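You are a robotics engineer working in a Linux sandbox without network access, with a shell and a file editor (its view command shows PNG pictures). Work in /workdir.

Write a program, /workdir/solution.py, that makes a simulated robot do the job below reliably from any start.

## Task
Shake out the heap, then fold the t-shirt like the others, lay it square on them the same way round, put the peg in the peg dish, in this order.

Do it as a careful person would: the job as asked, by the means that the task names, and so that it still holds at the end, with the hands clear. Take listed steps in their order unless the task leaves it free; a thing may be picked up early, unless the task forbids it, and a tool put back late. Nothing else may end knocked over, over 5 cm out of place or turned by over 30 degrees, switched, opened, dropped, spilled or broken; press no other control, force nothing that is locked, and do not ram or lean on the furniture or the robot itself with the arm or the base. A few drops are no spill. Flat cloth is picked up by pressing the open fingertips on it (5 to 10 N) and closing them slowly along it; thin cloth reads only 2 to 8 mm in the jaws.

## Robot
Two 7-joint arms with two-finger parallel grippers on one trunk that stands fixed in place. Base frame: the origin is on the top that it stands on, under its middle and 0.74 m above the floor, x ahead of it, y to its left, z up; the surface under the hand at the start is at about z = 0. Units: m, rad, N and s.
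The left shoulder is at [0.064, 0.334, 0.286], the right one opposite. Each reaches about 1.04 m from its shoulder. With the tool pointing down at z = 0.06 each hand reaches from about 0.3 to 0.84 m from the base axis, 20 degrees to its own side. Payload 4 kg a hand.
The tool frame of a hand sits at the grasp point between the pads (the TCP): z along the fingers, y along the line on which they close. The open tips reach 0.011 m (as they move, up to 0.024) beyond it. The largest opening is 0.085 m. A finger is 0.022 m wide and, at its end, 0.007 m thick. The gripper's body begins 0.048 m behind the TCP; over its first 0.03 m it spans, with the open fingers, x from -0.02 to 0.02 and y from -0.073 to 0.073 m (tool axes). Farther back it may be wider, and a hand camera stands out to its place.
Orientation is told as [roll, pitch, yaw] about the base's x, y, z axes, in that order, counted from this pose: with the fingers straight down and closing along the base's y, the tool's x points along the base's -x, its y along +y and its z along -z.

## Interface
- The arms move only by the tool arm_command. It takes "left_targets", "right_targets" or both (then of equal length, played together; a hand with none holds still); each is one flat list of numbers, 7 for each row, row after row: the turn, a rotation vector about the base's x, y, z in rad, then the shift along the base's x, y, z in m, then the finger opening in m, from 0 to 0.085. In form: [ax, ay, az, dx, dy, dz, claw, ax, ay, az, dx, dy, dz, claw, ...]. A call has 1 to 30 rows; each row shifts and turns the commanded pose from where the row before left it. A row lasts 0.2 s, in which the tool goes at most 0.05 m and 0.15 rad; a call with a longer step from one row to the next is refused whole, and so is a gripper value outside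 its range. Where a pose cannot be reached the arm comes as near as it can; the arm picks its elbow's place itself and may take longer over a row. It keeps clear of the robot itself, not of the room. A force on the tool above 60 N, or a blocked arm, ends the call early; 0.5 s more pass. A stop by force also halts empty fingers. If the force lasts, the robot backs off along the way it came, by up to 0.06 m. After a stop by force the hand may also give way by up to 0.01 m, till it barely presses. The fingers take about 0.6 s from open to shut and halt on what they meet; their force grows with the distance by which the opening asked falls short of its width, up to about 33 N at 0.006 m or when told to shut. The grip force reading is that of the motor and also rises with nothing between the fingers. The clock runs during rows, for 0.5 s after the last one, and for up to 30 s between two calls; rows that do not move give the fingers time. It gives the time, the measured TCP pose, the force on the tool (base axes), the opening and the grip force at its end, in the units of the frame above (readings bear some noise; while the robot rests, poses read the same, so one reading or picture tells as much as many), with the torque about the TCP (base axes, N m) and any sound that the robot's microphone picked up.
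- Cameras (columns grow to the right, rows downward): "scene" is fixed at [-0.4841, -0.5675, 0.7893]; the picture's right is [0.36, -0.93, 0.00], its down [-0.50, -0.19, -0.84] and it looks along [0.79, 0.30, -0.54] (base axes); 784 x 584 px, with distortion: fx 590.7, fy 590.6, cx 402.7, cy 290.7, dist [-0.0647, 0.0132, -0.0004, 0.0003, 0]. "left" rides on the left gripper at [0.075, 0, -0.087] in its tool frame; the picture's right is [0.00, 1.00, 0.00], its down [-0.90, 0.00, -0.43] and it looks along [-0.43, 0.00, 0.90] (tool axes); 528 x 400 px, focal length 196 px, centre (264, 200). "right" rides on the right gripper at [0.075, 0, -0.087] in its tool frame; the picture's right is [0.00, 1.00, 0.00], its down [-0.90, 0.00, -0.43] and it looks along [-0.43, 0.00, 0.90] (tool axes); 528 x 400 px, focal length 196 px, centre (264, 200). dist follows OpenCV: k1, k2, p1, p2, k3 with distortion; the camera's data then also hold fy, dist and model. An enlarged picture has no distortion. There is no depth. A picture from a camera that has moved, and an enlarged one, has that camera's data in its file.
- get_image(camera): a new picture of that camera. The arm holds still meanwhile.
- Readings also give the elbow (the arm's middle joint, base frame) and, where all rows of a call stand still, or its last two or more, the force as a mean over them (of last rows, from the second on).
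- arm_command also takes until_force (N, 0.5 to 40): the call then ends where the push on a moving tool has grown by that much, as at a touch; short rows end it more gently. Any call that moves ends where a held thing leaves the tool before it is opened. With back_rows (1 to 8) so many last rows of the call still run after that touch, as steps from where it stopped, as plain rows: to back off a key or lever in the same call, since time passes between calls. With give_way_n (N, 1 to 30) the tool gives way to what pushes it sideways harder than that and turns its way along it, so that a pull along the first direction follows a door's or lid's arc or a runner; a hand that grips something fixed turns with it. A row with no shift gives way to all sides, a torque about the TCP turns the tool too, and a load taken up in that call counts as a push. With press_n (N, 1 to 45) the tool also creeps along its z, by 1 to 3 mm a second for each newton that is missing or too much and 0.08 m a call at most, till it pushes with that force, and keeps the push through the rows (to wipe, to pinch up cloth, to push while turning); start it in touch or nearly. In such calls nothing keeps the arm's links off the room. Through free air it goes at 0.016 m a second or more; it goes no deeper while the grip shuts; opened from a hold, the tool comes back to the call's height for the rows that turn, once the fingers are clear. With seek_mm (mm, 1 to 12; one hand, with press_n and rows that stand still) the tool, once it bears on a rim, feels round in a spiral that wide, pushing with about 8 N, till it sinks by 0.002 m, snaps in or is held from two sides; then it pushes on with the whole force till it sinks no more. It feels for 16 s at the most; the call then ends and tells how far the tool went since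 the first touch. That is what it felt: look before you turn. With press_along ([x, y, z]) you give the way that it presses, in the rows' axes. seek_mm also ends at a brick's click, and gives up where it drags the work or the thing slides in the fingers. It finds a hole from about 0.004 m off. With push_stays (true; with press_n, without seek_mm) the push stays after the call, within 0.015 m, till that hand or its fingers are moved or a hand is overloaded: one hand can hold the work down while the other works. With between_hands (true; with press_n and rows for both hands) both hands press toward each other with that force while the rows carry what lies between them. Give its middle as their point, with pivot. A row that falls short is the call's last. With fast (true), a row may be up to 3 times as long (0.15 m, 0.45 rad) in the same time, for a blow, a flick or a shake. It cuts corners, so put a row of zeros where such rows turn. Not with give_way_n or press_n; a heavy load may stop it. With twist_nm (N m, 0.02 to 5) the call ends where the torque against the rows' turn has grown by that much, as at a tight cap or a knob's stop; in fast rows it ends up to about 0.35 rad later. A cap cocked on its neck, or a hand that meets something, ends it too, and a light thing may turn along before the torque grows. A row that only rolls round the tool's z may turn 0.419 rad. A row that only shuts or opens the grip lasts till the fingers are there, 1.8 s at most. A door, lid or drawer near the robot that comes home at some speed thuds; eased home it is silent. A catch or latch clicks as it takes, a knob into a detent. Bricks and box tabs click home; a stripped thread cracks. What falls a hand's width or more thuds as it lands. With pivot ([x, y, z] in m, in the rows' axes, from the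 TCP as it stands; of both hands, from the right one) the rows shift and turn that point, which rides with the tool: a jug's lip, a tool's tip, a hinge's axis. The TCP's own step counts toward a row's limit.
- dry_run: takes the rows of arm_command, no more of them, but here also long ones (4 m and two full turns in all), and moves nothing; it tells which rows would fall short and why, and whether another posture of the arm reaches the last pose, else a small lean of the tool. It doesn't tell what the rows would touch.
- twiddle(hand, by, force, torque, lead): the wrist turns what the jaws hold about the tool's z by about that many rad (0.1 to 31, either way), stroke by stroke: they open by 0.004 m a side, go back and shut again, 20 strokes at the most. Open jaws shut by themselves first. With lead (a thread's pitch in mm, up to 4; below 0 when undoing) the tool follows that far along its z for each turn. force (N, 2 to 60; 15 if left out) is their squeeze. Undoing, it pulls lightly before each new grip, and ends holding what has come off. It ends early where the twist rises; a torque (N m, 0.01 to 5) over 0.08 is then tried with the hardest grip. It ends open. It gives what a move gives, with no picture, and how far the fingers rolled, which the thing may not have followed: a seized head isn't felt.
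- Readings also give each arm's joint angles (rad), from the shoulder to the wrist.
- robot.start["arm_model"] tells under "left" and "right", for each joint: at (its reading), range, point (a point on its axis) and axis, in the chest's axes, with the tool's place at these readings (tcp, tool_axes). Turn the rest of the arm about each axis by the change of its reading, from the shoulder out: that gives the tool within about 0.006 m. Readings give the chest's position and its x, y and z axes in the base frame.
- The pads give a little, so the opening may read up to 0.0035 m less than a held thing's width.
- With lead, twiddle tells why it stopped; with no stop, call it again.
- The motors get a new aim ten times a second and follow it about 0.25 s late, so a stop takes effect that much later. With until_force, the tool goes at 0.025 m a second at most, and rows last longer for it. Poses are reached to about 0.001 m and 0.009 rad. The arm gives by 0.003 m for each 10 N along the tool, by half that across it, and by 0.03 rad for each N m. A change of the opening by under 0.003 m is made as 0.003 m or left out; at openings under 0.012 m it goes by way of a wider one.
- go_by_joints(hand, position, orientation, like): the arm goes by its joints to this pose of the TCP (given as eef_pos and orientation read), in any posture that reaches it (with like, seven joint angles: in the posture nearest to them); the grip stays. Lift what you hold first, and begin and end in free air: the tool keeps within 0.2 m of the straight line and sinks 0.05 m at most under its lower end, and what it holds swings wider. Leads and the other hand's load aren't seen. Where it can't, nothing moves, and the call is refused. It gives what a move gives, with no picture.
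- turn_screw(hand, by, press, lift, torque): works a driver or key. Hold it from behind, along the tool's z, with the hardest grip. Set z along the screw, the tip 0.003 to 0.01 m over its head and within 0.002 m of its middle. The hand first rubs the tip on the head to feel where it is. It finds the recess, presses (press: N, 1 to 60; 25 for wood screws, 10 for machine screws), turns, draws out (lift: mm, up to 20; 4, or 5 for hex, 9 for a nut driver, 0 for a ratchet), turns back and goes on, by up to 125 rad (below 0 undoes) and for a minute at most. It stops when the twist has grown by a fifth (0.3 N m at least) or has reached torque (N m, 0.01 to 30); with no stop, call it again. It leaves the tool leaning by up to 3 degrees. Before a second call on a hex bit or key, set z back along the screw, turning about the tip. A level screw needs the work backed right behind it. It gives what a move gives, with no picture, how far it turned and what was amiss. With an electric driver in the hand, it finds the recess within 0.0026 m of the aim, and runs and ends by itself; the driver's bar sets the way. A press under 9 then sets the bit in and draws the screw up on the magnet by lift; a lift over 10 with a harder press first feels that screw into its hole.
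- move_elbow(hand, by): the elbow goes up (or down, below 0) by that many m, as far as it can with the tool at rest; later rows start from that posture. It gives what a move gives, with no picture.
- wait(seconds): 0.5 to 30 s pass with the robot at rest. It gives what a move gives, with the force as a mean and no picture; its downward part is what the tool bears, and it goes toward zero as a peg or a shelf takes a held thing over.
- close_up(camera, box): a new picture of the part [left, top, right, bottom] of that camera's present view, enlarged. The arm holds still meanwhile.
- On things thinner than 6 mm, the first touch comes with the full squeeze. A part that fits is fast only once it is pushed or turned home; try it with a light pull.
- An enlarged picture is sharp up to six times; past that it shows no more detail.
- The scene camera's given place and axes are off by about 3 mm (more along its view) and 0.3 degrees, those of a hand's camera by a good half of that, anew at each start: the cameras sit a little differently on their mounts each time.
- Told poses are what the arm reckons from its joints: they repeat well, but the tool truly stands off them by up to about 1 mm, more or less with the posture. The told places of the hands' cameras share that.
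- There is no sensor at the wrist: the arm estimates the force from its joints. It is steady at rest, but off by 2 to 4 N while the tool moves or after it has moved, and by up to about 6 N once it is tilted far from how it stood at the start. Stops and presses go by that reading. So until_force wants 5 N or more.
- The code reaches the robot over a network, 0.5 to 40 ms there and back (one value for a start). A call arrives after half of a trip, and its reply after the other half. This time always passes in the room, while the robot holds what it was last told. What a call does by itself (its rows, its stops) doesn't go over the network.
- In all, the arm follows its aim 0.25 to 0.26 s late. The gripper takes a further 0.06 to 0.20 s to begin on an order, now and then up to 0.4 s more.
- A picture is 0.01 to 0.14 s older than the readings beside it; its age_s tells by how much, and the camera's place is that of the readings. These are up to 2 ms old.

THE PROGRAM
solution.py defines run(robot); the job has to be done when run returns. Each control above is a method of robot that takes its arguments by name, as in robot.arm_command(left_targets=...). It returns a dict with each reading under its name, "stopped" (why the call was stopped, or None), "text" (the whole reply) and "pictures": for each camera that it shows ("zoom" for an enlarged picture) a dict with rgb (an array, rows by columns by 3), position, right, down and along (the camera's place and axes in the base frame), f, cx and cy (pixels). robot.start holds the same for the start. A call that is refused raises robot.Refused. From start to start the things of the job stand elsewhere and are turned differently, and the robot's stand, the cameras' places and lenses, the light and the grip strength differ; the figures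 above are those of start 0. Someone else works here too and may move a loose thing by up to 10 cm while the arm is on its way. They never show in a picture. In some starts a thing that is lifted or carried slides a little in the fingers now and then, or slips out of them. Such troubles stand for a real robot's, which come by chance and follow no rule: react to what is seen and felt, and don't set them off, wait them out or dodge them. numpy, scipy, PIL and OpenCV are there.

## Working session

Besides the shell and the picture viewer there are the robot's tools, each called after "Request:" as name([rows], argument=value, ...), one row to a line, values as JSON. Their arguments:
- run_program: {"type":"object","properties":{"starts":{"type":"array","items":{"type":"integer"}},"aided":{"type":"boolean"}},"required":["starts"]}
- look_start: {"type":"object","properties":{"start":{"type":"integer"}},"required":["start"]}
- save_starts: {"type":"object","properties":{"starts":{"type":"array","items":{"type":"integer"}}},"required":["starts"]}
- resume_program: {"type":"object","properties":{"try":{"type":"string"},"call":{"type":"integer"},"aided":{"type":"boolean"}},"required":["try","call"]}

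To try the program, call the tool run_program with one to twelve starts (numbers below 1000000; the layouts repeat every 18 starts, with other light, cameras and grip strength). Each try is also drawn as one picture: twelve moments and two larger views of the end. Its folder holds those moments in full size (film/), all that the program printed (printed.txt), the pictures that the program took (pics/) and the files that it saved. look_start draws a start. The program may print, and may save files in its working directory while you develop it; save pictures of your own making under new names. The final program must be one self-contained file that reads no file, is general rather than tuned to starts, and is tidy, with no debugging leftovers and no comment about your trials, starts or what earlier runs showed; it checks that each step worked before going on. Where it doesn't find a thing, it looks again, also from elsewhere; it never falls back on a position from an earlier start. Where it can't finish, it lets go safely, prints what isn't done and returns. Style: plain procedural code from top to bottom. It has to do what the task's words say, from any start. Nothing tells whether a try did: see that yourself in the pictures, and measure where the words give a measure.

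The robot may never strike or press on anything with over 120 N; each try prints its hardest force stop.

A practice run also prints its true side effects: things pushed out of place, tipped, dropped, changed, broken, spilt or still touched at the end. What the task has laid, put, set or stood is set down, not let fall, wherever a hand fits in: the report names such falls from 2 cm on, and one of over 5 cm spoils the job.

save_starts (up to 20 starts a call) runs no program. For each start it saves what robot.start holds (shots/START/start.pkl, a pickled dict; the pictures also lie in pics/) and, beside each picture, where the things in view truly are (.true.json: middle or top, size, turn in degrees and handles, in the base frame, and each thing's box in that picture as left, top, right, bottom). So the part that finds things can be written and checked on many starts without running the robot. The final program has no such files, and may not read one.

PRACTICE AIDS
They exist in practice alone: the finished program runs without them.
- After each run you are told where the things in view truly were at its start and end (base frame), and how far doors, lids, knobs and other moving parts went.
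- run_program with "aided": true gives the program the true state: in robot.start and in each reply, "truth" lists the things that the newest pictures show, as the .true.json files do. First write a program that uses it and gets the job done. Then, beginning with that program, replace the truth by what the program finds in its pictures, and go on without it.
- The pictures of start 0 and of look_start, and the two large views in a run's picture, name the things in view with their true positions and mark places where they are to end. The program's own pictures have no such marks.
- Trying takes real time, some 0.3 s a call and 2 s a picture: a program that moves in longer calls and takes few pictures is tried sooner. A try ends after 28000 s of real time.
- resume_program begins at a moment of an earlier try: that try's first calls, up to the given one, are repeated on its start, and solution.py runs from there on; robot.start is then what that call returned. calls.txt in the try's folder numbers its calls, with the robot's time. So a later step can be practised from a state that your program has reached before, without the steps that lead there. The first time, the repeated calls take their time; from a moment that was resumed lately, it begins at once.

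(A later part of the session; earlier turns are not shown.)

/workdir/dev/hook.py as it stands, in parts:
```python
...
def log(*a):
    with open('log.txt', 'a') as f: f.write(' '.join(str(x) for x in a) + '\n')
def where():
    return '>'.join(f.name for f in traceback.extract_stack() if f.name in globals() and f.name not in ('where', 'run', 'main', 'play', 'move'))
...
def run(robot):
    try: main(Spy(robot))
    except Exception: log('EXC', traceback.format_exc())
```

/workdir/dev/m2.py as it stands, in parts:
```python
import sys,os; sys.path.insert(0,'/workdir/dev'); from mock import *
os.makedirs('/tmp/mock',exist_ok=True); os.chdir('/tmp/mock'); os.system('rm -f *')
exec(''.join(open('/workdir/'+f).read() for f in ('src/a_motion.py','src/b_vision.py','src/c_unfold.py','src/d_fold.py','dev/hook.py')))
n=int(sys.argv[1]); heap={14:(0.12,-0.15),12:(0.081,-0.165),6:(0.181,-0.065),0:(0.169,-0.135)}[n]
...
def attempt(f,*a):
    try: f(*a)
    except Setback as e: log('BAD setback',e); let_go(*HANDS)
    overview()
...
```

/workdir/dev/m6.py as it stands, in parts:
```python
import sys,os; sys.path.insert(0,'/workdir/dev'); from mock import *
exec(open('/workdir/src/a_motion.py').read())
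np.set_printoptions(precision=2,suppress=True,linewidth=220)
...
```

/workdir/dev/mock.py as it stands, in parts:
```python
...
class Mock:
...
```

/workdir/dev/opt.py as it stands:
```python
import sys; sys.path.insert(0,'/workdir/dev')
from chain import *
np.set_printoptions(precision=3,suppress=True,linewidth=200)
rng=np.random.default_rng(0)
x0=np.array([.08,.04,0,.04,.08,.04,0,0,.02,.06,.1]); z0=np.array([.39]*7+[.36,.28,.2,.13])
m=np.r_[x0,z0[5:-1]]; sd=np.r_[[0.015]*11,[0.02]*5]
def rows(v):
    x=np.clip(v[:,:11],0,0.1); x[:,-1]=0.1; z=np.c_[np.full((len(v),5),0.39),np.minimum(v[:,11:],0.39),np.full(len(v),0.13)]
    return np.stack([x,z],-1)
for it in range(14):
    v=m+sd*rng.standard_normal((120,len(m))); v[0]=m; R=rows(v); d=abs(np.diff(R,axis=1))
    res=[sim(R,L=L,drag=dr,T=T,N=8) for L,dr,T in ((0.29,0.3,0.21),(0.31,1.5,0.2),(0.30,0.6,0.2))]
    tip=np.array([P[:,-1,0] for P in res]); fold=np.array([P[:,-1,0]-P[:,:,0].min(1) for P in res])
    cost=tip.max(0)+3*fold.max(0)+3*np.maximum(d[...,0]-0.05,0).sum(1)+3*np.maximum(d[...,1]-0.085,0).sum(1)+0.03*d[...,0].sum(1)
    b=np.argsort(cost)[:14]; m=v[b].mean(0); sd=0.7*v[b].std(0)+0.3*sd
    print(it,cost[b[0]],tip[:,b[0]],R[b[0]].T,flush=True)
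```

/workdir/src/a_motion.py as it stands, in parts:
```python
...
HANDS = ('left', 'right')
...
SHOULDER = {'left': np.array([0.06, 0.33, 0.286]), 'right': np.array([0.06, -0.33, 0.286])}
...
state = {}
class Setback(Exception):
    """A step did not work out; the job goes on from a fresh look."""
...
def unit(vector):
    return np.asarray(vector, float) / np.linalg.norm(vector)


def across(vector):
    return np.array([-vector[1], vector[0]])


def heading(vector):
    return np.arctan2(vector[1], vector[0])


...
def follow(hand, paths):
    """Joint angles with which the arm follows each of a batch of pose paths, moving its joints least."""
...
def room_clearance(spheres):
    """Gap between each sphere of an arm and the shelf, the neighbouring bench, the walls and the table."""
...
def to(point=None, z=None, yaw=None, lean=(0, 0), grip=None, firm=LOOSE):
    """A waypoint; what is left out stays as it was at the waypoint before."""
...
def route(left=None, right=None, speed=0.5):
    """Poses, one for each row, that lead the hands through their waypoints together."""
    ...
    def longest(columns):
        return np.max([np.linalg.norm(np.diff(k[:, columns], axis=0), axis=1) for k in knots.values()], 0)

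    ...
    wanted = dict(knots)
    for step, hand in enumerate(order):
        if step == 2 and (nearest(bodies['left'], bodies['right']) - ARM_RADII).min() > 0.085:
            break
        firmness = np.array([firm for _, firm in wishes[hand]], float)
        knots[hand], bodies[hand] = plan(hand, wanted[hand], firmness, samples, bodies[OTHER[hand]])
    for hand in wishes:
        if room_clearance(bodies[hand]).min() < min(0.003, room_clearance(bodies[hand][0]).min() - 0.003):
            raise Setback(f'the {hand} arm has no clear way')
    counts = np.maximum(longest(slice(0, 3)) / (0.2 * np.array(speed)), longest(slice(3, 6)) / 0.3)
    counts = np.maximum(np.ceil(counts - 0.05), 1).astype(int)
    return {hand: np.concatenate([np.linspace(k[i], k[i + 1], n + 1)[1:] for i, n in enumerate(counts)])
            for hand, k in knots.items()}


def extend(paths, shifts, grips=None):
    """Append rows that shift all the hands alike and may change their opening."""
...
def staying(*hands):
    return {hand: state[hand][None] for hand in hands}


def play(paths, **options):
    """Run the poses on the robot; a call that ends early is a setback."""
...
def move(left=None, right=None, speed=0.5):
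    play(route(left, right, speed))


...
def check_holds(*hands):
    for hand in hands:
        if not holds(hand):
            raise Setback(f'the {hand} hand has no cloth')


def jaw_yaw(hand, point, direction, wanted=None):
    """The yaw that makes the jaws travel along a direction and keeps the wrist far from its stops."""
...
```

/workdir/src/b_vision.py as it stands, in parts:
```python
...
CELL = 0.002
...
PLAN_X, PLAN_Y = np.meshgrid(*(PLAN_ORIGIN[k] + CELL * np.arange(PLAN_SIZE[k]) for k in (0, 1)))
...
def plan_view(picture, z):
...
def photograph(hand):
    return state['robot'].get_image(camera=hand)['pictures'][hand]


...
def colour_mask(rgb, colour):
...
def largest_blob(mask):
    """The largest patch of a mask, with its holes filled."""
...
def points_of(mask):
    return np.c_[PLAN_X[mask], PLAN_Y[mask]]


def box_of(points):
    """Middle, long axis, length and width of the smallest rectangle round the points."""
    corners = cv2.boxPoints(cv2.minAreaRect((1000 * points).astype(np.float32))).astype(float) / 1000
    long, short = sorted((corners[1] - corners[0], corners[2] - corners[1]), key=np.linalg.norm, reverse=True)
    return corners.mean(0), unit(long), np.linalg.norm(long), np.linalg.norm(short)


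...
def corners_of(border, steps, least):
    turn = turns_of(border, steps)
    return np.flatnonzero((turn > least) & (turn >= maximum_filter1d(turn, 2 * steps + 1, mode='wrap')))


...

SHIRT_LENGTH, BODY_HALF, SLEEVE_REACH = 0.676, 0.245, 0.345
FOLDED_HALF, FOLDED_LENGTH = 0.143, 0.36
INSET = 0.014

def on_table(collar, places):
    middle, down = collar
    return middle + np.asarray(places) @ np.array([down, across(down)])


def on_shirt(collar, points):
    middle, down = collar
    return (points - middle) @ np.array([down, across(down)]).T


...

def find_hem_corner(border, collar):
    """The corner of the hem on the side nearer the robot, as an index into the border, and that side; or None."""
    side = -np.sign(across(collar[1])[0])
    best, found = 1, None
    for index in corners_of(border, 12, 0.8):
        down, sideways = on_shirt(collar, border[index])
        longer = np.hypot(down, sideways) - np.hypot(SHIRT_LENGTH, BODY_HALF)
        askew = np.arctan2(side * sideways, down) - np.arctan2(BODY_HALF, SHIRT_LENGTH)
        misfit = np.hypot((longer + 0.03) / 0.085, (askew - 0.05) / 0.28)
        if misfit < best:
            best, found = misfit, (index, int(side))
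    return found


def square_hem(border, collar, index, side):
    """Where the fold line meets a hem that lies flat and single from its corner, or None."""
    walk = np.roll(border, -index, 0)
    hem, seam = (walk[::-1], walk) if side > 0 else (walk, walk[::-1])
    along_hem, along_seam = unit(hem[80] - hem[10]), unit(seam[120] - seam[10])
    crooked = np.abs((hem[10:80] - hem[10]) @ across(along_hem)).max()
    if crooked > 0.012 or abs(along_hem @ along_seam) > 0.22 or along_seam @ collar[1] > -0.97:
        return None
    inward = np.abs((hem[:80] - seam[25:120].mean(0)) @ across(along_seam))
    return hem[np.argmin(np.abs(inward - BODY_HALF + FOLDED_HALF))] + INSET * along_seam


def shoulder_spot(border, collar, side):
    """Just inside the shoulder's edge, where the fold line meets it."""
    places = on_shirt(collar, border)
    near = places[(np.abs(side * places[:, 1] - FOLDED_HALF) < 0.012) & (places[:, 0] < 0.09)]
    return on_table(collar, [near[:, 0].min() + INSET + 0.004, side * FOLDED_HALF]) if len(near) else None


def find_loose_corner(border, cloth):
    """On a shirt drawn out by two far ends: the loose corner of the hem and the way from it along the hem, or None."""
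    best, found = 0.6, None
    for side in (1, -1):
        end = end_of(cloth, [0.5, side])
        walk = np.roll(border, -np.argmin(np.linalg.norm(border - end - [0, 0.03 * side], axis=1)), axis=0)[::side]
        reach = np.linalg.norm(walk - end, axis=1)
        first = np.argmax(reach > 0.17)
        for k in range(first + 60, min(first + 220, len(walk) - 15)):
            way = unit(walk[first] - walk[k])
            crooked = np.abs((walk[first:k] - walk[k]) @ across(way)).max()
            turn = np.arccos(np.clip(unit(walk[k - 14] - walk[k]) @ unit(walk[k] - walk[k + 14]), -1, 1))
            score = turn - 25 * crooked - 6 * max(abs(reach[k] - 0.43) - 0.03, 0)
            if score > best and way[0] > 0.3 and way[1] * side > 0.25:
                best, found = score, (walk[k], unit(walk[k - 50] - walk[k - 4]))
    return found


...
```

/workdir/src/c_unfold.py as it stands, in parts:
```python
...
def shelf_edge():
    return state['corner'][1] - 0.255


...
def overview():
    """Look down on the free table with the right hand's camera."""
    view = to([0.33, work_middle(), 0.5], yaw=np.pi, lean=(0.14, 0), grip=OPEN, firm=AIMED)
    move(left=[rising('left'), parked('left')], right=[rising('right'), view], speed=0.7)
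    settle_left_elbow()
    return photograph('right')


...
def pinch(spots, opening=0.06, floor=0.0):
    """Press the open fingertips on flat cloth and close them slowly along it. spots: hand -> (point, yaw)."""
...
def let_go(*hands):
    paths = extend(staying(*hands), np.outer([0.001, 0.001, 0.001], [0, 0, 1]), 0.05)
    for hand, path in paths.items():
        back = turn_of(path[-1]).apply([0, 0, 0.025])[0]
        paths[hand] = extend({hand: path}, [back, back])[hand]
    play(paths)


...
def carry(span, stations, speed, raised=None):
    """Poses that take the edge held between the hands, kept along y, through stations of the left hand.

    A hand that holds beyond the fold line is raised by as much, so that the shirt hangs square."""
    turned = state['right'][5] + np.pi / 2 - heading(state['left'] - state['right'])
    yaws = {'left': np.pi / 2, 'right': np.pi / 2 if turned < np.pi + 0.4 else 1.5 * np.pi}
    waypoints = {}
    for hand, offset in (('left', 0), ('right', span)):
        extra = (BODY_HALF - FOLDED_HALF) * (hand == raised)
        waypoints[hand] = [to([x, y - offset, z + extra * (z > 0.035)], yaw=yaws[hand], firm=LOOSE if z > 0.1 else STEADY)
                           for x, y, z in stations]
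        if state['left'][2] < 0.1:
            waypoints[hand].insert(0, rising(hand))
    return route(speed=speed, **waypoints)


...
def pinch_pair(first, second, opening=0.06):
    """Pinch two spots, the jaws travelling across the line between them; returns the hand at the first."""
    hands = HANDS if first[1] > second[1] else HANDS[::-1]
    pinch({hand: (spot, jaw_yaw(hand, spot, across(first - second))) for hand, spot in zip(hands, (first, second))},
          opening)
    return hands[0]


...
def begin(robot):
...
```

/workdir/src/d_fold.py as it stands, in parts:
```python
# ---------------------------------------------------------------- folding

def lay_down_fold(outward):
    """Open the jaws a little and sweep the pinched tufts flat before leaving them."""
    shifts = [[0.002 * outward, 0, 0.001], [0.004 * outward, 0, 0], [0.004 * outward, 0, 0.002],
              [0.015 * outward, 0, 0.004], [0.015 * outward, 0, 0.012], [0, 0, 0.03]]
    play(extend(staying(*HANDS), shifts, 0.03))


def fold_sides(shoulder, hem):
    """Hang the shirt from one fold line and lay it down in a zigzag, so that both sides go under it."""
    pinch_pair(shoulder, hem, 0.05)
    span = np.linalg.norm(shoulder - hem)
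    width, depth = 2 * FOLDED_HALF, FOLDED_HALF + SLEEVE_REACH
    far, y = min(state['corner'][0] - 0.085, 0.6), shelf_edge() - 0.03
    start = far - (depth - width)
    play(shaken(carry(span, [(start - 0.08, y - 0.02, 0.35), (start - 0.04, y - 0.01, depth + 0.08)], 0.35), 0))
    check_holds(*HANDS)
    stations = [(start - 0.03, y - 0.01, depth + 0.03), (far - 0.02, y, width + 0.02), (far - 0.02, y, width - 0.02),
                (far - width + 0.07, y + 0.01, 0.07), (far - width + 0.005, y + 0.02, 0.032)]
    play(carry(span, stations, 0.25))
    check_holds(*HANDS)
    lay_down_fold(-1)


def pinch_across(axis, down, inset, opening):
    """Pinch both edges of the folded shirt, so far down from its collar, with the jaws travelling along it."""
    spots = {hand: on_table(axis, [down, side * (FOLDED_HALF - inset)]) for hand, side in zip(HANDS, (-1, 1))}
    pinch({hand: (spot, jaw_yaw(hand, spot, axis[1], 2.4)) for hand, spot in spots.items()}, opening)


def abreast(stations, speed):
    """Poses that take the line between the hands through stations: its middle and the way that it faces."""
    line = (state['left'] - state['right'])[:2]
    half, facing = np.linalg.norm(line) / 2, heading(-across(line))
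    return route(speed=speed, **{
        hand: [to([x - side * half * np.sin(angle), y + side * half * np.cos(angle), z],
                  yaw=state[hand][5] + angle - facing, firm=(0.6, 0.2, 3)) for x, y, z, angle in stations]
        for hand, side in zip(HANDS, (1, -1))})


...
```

View /workdir/v/a.png

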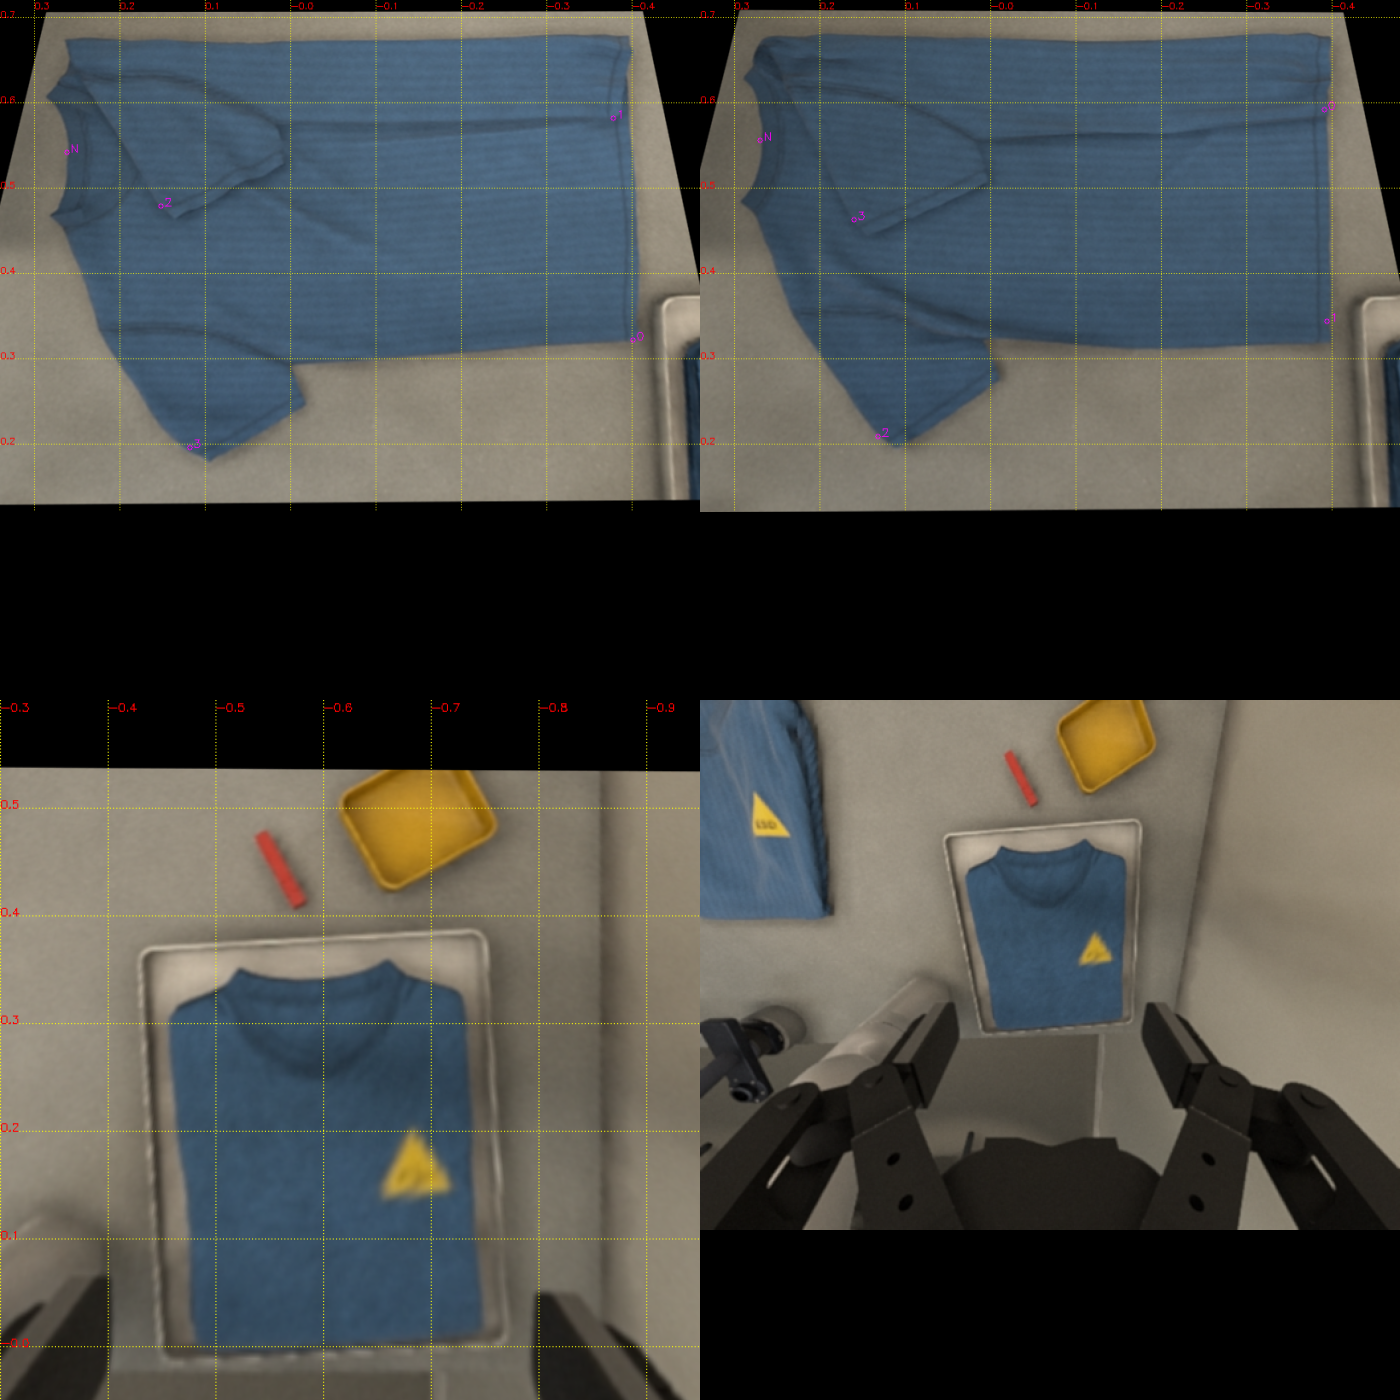

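```bash
cd /workdir; cp -r src src_v2; sed -i 's/d\[...,0\]-0.05,0/d[...,0]-0.055,0/; s/d\[...,1\]-0.085,0/d[...,1]-0.125,0/; s/z0=np.array(\[.39\]\*7+\[.36,.28,.2,.13\])/z0=np.array([.39]*7+[.33,.21,.15,.13])/; s/range(14)/range(16)/' dev/opt.py; OMP_NUM_THREADS=1 nohup python dev/opt.py > /tmp/opt.txt 2>&1 &
cd /workdir; python - <<'E'
s=open('src/b_vision.py').read()
a=s.index("def find_hem_corner"); b=s.index("def find_loose_corner")
s=s[:a]+'''def find_hem_corner(border, collar):
    """The corner of the hem on the side nearer the robot, as an index into the border; or None."""
    best, found = 1, None
    for index in corners_of(border, 12, 0.8):
        down, sideways = on_shirt(collar, border[index])
        longer = np.hypot(down, sideways) - np.hypot(SHIRT_LENGTH, BODY_HALF)
        askew = np.arctan2(-sideways, down) - np.arctan2(BODY_HALF, SHIRT_LENGTH)
        misfit = np.hypot((longer + 0.03) / 0.085, (askew - 0.05) / 0.28)
        if misfit < best:
            best, found = misfit, index
    return found


def square_hem(border, collar, index):
    """Where the line to pinch meets a hem that lies flat and single from its corner, or None."""
    hem = np.roll(border, -index, 0)
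    seam = hem[::-1]
    along_hem, along_seam = unit(hem[80] - hem[10]), unit(seam[120] - seam[10])
    crooked = np.abs((hem[10:80] - hem[10]) @ across(along_hem)).max()
    if crooked > 0.012 or abs(along_hem @ along_seam) > 0.22 or along_seam @ collar[1] > -0.97:
        return None
    inward = np.abs((hem[:80] - seam[25:120].mean(0)) @ across(along_seam))
    return hem[np.argmin(np.abs(inward - BODY_HALF + PINCH_LINE))] + INSET * along_seam


def shoulder_spot(border, collar, sideways):
    """Just inside the upper edge of the shoulder or sleeve, so far from the shirt's middle; or None."""
    places = on_shirt(collar, border)
    near = places[(np.abs(places[:, 1] - sideways) < 0.006) & (places[:, 0] < 0.6 * abs(sideways))]
    return on_table(collar, [near[:, 0].min() + INSET + 0.004, sideways]) if len(near) else None


def folded_side(border, collar):
    """For a shirt with its far side folded in neatly: the axis that the folded shirt will have; else None."""
    down, sideways = on_shirt(collar, border).T
    edge = (down > 0.08) & (down < SHIRT_LENGTH - 0.06) & (sideways > 0)
    if edge.sum() < 200:
        return None
    slope, offset = np.polyfit(down[edge], sideways[edge], 1)
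    crooked = np.abs(sideways[edge] - slope * down[edge] - offset).max()
    log('SEE side', slope, offset, crooked)
    if crooked > 0.012 or abs(offset - FOLDED_HALF) > 0.022 or abs(slope) > 0.15:
        return None
    return on_table(collar, [0, offset - FOLDED_HALF]), unit(collar[1] + slope * across(collar[1]))


'''+s[b:]
s=s.replace("""SHIRT_LENGTH, BODY_HALF, SLEEVE_REACH = 0.676, 0.245, 0.345
FOLDED_HALF, FOLDED_LENGTH = 0.143, 0.36
INSET = 0.014""","""SHIRT_LENGTH, BODY_HALF, SLEEVE_REACH = 0.68, 0.238, 0.355
FOLDED_HALF, FOLDED_LENGTH, PILE_TOP = 0.14, 0.365, 0.043
PINCH_LINE, INSET = 0.155, 0.014""")
s+='''
def find_pile(picture):
    """The folded shirts beside the right arm: their axis and length, or None. The logo tells which way they lie."""
    rgb = plan_view(picture, PILE_TOP - 0.008)
    mask = largest_blob(colour_mask(rgb, 'blue') & (PLAN_Y < SHOULDER['right'][1] - 0.06))
    logo = points_of(largest_blob(colour_mask(rgb, 'yellow') & mask))
    if mask.sum() * CELL ** 2 < 0.06 or len(logo) < 150:
        return None
    middle, down, length, _ = box_of(points_of(mask))
    down = down * np.sign((logo.mean(0) - middle) @ across(down))
    return (middle - down * length / 2, down), length


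'''
open('src/b_vision.py','w').write(s)

s=open('src/c_unfold.py').read()
s=s.replace("extra = (BODY_HALF - FOLDED_HALF) * (hand == raised)","extra = (BODY_HALF - FOLDED_HALF) * (hand == raised)")
open('src/c_unfold.py','w').write(s)

open('src/d_fold.py','w').write('''# ---------------------------------------------------------------- folding

def smooth_out(way):
    """Open the jaws a little and sweep the pinched tufts flat before leaving them."""
    shifts = np.c_[np.outer([0.002, 0.004, 0.004, 0.015, 0.015, 0], way), [0.001, 0, 0.002, 0.004, 0.012, 0.03]]
    play(extend(staying(*HANDS), shifts, 0.03))


def fold_side(axis, sleeve, hem):
    """Carry the near sleeve and the near corner of the hem over the fold line and lay them on the back."""
    pinch_pair(sleeve, hem, 0.05)
    waypoints = {}
    for hand, spot in zip(HANDS, (sleeve, hem)):
        down, sideways = on_shirt(axis, spot)
        reach = -sideways - FOLDED_HALF - 0.015
        waypoints[hand] = [to(on_table(axis, [down, share * reach - FOLDED_HALF]), z=0.036 + rise * reach, lean=None, firm=(2, 0.3, 4))
                           for share, rise in ((-0.75, 0.5), (0, 0.8), (0.7, 0.5), (1, 0))]
    move(speed=0.2, **waypoints)
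    check_holds(*HANDS)
    smooth_out(across(axis[1]))


def fold_hem(axis, length):
    """Lift the hem, which draws the collar out from under the shelf, and lay it on the shoulders."""
    sides, grip = dict(zip(HANDS, (INSET - FOLDED_HALF, FOLDED_HALF - INSET))), length - INSET - 0.003
    yaws = {hand: jaw_yaw(hand, None, across(axis[1]), wanted) for hand, wanted in zip(HANDS, (np.pi / 2, 1.5 * np.pi))}
    pinch({hand: (on_table(axis, [grip, sides[hand]]), yaws[hand]) for hand in HANDS}, 0.05)

    def carry_hem(stations, speed):
        move(speed=speed, **{hand: [to(on_table(axis, [down, sides[hand]]), z=z, lean=-lean * axis[1], firm=(1, 0.6, 4))
                                    for down, z, lean in stations] for hand in HANDS})
        check_holds(*HANDS)

    slide = np.clip(axis[0][1] - shelf_edge() + 0.12, 0, 0.2)
    carry_hem([(grip - 0.05, 0.15, 0), (grip - 0.03, 0.2 + 0.8 * slide, 0), (0.45, 0.27, 0), (slide + 0.16, 0.19, 0.3)], 0.3)
    down, sideways = on_shirt(axis, points_of(shirt_mask(photograph('right')))).T
    neck = down[np.abs(sideways) < 0.04]
    if len(neck) < 200:
        raise Setback('the collar is not in sight')
    goal = np.percentile(neck, 0.5) - 0.016 + 2 * FOLDED_LENGTH - grip + 0.005
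    log('SEE slide', slide, np.percentile(neck, 0.5) - 0.016, goal)
    carry_hem([(goal + 0.02, 0.085, 0), (goal, 0.042, 0)], 0.2)
    smooth_out(-axis[1])


def abreast(stations, speed, firm=(0.4, 0.2, 3)):
    """Poses that take the line between the hands through stations: its middle and the way that it faces."""
    line = (state['left'] - state['right'])[:2]
    half, facing = np.linalg.norm(line) / 2, heading(-across(line))
    return route(speed=speed, **{
        hand: [to([x - side * half * np.sin(angle), y + side * half * np.cos(angle), z],
                  yaw=state[hand][5] + angle - facing, firm=firm) for x, y, z, angle in stations]
        for hand, side in zip(HANDS, (1, -1))})


def lift_folded(axis):
    """Take the folded shirt, which lies face down, by its shoulders and hem, and turn it to face the robot."""
    spots = {hand: on_table(axis, [GRIP_DOWN, side * (FOLDED_HALF - 0.02)]) for hand, side in zip(HANDS, (1, -1))}
    pinch({hand: (spot, jaw_yaw(hand, spot, axis[1], wanted)) for (hand, spot), wanted in zip(spots.items(), (0, np.pi))}, 0.07)
    x, y = on_table(axis, [GRIP_DOWN, 0])
    play(abreast([(x - 0.01, y - 0.06, 0.16, -1.35), (x - 0.03, y - 0.13, 0.3, -0.9), (0.38, y - 0.22, 0.4, -0.3)], 0.3))
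    check_holds(*HANDS)


GRIP_DOWN = 0.06


def lay_on_pile(pile, goal):
    """Swing the hanging shirt back over the pile, let it down there and draw it forward to its place."""
    facing, back = heading(-pile[1]), 0.05
    start = (pile[0][0] - back) / -pile[1][0]

    def stations(places):
        return [(*on_table(pile, [down, 0]), z, facing) for down, z in places]

    play(abreast([(0.3, pile[0][1] + 0.15, 0.4, 0)] + stations([(start - 0.09, 0.4)]), 0.3))
    check_holds(*HANDS)
    swing = [(0.045, 0.4), (0, 0.4), (0.045, 0.4), (0.09, 0.4), (0.045, 0.39), (0, 0.38), (0, 0.3), (0.03, 0.2), (0.08, 0.14)]
    play(abreast(stations([(start - ahead, z) for ahead, z in swing]), 1))
    play(abreast(stations([(goal + 0.03, 0.1), (goal, PILE_TOP + 0.036)]), 0.15))
    smooth_out(-pile[1])


''')
E
cat > dev/m3.py <<'E'
import sys,os; sys.path.insert(0,'/workdir/dev'); from mock import *
os.makedirs('/tmp/mock',exist_ok=True); os.chdir('/tmp/mock'); os.system('rm -f *')
src=''.join(open('/workdir/'+f).read() for f in ('src/a_motion.py','src/b_vision.py','src/c_unfold.py','src/d_fold.py','dev/hook.py'))
src=src.replace("raise Setback(f'the {hand} arm has no clear way')","c=room_clearance(bodies[hand]); i=np.unravel_index(c.argmin(),c.shape); log('BAD noway',hand,c.min(),i,c.shape,bodies[hand][i])")
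src=src.replace("    counts = np.maximum(longest(slice(0, 3)) / (0.2","""    if len(sys.argv)>2 and re.search(sys.argv[2],where()):
        for hand in wishes:
            q=follow(hand,np.concatenate([np.linspace(knots[hand][i],knots[hand][i+1],9)[1:] for i in range(len(samples))])[None])[0][7::8]
            for k,qq in zip(knots[hand][1:],q): log('KNOT',hand[0],k[:6].round(2),qq.round(2))
    counts = np.maximum(longest(slice(0, 3)) / (0.2""")
exec(src)
n=int(sys.argv[1])
def shirt_mask(p,z=0): return (abs(PLAN_X-C[0])<0.14)&(PLAN_Y<shelf_edge()-0.135)&(PLAN_Y>-0.3)
def attempt(f,*a):
    try: f(*a)
    except Setback as e: log('BAD setback',e); let_go(*HANDS)
def main(robot):
    global C
    begin(robot); overview()
    A=np.array; wall,edge=state['corner']
    C=A([wall-0.085+0.02-0.14,shelf_edge()+0.05]); ax=(C,A([0,-1.0]))
    b=max(-0.33,0.17-C[0])
    attempt(fold_side,ax,on_table(ax,[0.5*-b,b]),on_table(ax,[0.665,-0.225])); overview()
    attempt(fold_hem,ax,0.68); overview()
    attempt(lift_folded,(A([C[0],shelf_edge()-0.12]),ax[1]))
    attempt(lay_on_pile,(A([wall-0.385,edge-1.085+(0.02 if n in(5,) else 0)]),A([-1.0,0])),0.08)
    overview()
run(Mock(n,globals()))
E
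cat > dev/m3.sh <<'E'
for n in $1; do python dev/m3.py $n $2; echo == $n; grep -A20 EXC /tmp/mock/log.txt; grep -E "KNOT|BAD|!! ok|^#.*arm_command" /tmp/mock/log.txt | sed "s/'err': 0.0, //g; s/\[[0-9]*s t=.*arm_command//; s/stop=None//; s/[{}':]//g" | awk '/!!/{printf "%s",$0; next}{printf "\n%s",$0}' | sed 's/  */ /g' | grep -E "${3:-.}" | cut -c1-200; done
E
bash dev/m3.sh "12 0"
```

```text
== 12
#1 begin rows=8 !! ok dt=2.1 arm=0.342 left room 0.057, j6 1.543, lim 0.354, right room 0.18, j6 1.226, lim 0.545
#2 overview rows=5 !! ok dt=1.5 arm=0.157 left room 0.081, j6 1.548, lim 0.174, right room 0.188, j6 1.254, lim 0.266 !! ok swing 0.51 e=0.000 
#5 attempt>fold_side>pinch_pair>pinch rows=12 !! ok dt=3.1 arm=0.215 left room 0.075, j6 0.62, lim 0.26, right room 0.086, j6 0.656, lim 0.123
#6 attempt>fold_side>pinch_pair>pinch rows=8 !! ok dt=2.1 arm=0.367 left room 0.091, j6 0.62, lim 0.297, right room 0.086, j6 0.656, lim 0.123
#7 attempt>fold_side rows=10 !! ok dt=2.5 arm=0.390 left room 0.07, j6 0.657, lim 0.302, right room 0.098, j6 0.703, lim 0.138
#8 attempt>fold_side>smooth_out rows=7 !! ok dt=1.9 arm=0.440 left room 0.065, j6 0.81, lim 0.726, right room 0.099, j6 0.897, lim 0.478
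#9 overview rows=6 !! ok dt=1.8 arm=0.174 left room 0.065, j6 1.003, lim 0.164, right room 0.12, j6 1.07, lim 0.266
#11 attempt>fold_hem>pinch rows=12 !! ok dt=3.2 arm=0.151 left room 0.079, j6 0.417, lim 0.233, right room 0.026, j6 0.509, lim 0.325
#12 attempt>fold_hem>pinch rows=8 !! ok dt=2.1 arm=0.161 left room 0.079, j6 0.488, lim 1.053, right room 0.029, j6 0.698, lim 0.845
#13 attempt>fold_hem rows=14 !! ok dt=3.3 arm=0.136 left room 0.098, j6 0.537, lim 0.675, right room 0.03, j6 0.722, lim 0.839
#15 attempt>fold_hem rows=6 !! ok dt=1.7 arm=0.151 left room 0.111, j6 0.924, lim 0.704, right room 0.031, j6 0.702, lim 1.021
#16 attempt>fold_hem>smooth_out rows=7 !! ok dt=1.9 arm=0.166 left room 0.111, j6 0.892, lim 0.664, right room 0.029, j6 0.702, lim 1.093
#17 overview rows=7 !! ok dt=2.0 arm=0.133 left room 0.075, j6 0.953, lim 0.263, right room 0.03, j6 0.841, lim 0.256
#19 attempt>lift_folded>pinch rows=14 !! BAD dt=4.5 arm=0.128 left room -0.001, j6 0.891, lim -0.004, right room 0.074, j6 0.733, lim 0.1
#20 attempt>lift_folded>pinch rows=9 !! BAD dt=2.3 arm=0.181 left room -0.001, j6 0.891, lim 0.152, right room 0.074, j6 0.733, lim 0.288
#21 attempt>lift_folded rows=10 !! ok dt=2.6 arm=0.146 left room 0.013, j6 0.909, lim 0.218, right room 0.096, j6 0.744, lim 0.222
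#22 attempt>lay_on_pile rows=9 !! BAD dt=3.5 arm=0.184 left err 0.035, room 0.014, j6 1.393, lim 0.272, right room 0.161, j6 1.28, lim 0.221
#23 attempt>lay_on_pile rows=15 !! ok dt=3.6 arm=0.142 left err 0.001, room 0.132, j6 1.369, lim 0.007, right room 0.046, j6 1.253, lim 0.468
#24 attempt>lay_on_pile rows=4 !! ok dt=1.3 arm=0.171 left room 0.139, j6 1.427, lim 0.092, right room 0.033, j6 1.58, lim 0.354
#25 attempt>lay_on_pile>smooth_out rows=7 !! ok dt=1.9 arm=0.175 left room 0.117, j6 1.36, lim 0.213, right room 0.031, j6 1.686, lim 0.274
#26 overview rows=8 !! ok dt=3.4 arm=0.142 left err 0.002, room 0.114, j6 1.307, lim -0.002, right room 0.042, j6 1.519, lim 0.251
== 0
#1 begin rows=8 !! ok dt=2.1 arm=0.369 left room 0.058, j6 1.538, lim 0.32, right room 0.128, j6 1.209, lim 0.681
#2 overview rows=5 !! ok dt=1.5 arm=0.157 left room 0.117, j6 1.542, lim 0.188, right room 0.277, j6 1.29, lim 0.266
#4 attempt>fold_side>pinch_pair>pinch rows=11 !! ok dt=2.8 arm=0.215 left room 0.088, j6 0.656, lim 0.239, right room 0.088, j6 0.355, lim 0.177
#5 attempt>fold_side>pinch_pair>pinch rows=8 !! ok dt=2.1 arm=0.350 left room 0.088, j6 0.656, lim 0.458, right room 0.088, j6 0.355, lim 0.177
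#6 attempt>fold_side rows=14 !! ok dt=3.3 arm=0.360 left room 0.041, j6 0.698, lim 0.468, right room 0.098, j6 0.403, lim 0.192
#7 attempt>fold_side>smooth_out rows=7 !! ok dt=1.9 arm=0.482 left room 0.022, j6 1.058, lim 0.79, right room 0.102, j6 0.732, lim 0.657
#8 overview rows=5 !! ok dt=1.5 arm=0.172 left room 0.036, j6 1.257, lim 0.186, right room 0.151, j6 0.971, lim 0.266
#10 attempt>fold_hem>pinch rows=12 !! ok dt=3.2 arm=0.155 left room 0.077, j6 0.36, lim 0.26, right room 0.026, j6 0.608, lim 0.328
#11 attempt>fold_hem>pinch rows=8 !! ok dt=2.1 arm=0.165 left room 0.077, j6 0.636, lim 0.927, right room 0.029, j6 0.939, lim 1.095
#12 attempt>fold_hem rows=14 !! ok dt=3.3 arm=0.132 left room 0.097, j6 0.68, lim 0.718, right room 0.03, j6 0.951, lim 0.859
#14 attempt>fold_hem rows=6 !! ok dt=1.7 arm=0.141 left room 0.107, j6 0.94, lim 0.743, right room 0.031, j6 0.94, lim 0.988
#15 attempt>fold_hem>smooth_out rows=7 !! ok dt=1.9 arm=0.139 left room 0.107, j6 0.909, lim 0.905, right room 0.029, j6 0.94, lim 0.952
#16 overview rows=7 !! ok dt=2.0 arm=0.134 left room 0.082, j6 0.852, lim 0.513, right room 0.03, j6 1.003, lim 0.253
BAD noway left -0.0057138737330374514 (np.int64(9), np.int64(7)) (15, 17) [0.492 0.158 0.5 ]
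#18 attempt>lift_folded>pinch rows=19 !! BAD dt=5.6 arm=0.128 left room -0.04, j6 0.909, lim -0.004, right room 0.081, j6 0.069, lim 0.213
#19 attempt>lift_folded>pinch rows=9 !! BAD dt=2.3 arm=0.239 left room -0.039, j6 1.029, lim 0.54, right room 0.083, j6 0.069, lim 0.426
#20 attempt>lift_folded rows=11 !! BAD dt=3.0 arm=0.174 left room -0.029, j6 0.016, lim 0.577, right room 0.108, j6 0.161, lim 0.361
#21 attempt>lay_on_pile rows=9 !! ok dt=2.3 arm=0.139 left room 0.13, j6 0.335, lim 0.874, right room 0.16, j6 1.518, lim 0.347
#22 attempt>lay_on_pile rows=10 !! BAD dt=2.6 arm=0.115 left room 0.177, j6 0.433, lim 0.984, right room 0.037, j6 1.547, lim 0.237
#23 attempt>lay_on_pile rows=6 !! ok dt=1.7 arm=0.129 left room 0.132, j6 0.747, lim 0.896, right room 0.031, j6 1.643, lim 0.339
#24 attempt>lay_on_pile>smooth_out rows=7 !! ok dt=1.9 arm=0.162 left room 0.13, j6 0.747, lim 0.85, right room 0.029, j6 1.701, lim 0.232
#25 overview rows=7 !! ok dt=2.8 arm=0.180 left room 0.134, j6 0.661, lim 0.274, right room 0.049, j6 1.417, lim 0.251
```

```bash
cd /workdir; bash dev/m3.sh "12 0" "lift_folded" "KNOT l|^#1[679] "; tail -2 /tmp/opt.txt
```

```text
== 12
#16 attempt>fold_hem>smooth_out rows=7 !! ok dt=1.9 arm=0.166 left room 0.111, j6 0.892, lim 0.664, right room 0.029, j6 0.702, lim 1.093
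#17 overview rows=7 !! ok dt=2.0 arm=0.133 left room 0.075, j6 0.953, lim 0.263, right room 0.03, j6 0.841, lim 0.256
KNOT l [ 0.56 -0. 0.15 -0.02 -0.38 0.08] [ 0.63 0.74 0.43 1.42 -0.78 1.06 3.14]
KNOT l [ 0.56 -0. 0.06 0.05 -0.04 0.01] [ 0.86 0.93 0.57 1.35 -0.58 0.95 2.96]
KNOT l [ 0.56 -0. 0.04 0.02 -0.05 0. ] [ 0.83 0.97 0.54 1.34 -0.59 0.94 2.98]
#19 attempt>lift_folded>pinch rows=14 !! BAD dt=4.5 arm=0.128 left room -0.001, j6 0.891, lim -0.004, right room 0.074, j6 0.733, lim 0.1
KNOT l [ 0.55 -0.04 0.16 0.32 0.19 0.22] [ 1.21 0.88 0.79 1.26 -0.27 1.04 2.36]
KNOT l [ 0.5 -0.06 0.3 0.15 -0.15 0.68] [ 1.12 0.62 0.8 1.18 -0.51 1.31 2.08]
KNOT l [ 0.42 -0.11 0.4 -0.04 -0.54 1.26] [ 1.14 0.44 0.81 1.25 -0.83 1.42 1.53]
== 0
#16 overview rows=7 !! ok dt=2.0 arm=0.134 left room 0.082, j6 0.852, lim 0.513, right room 0.03, j6 1.003, lim 0.253
KNOT l [ 0.65 -0.01 0.15 0.08 -0.34 -0.44] [ 0.37 0.86 -0.04 1.11 -0.3 0.98 3.31]
KNOT l [ 0.65 -0.01 0.06 0.15 -0.08 -0.02] [ 0.62 1. 0.22 1.09 -0.23 0.9 2.78]
KNOT l [ 0.65 -0.01 0.04 0.07 -0.03 -0. ] [ 0.61 1.1 0.23 0.93 -0.22 1.06 2.74]
#19 attempt>lift_folded>pinch rows=9 !! BAD dt=2.3 arm=0.239 left room -0.039, j6 1.029, lim 0.54, right room 0.083, j6 0.069, lim 0.426
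KNOT l [ 0.64 -0.04 0.16 0.68 -0.32 0.07] [0.76 0.68 0.21 1.71 0.33 0.02 2.09]
KNOT l [ 0.6 -0.06 0.3 0.47 -0.58 0.56] [ 0.2 0.49 -0.48 1.58 -0.04 0.41 2.06]
KNOT l [ 0.42 -0.11 0.4 0.24 -0.77 1.26] [ 0.22 0.19 -0.54 1.69 -0.5 0.63 1.47]
6 -0.07451825818802428 [-0.085 -0.085 -0.109] [[0.045 0.004 0.04  0.073 0.064 0.012 0.    0.042 0.011 0.055 0.1  ]
 [0.39  0.39  0.39  0.39  0.39  0.318 0.39  0.338 0.228 0.173 0.13 ]]
```

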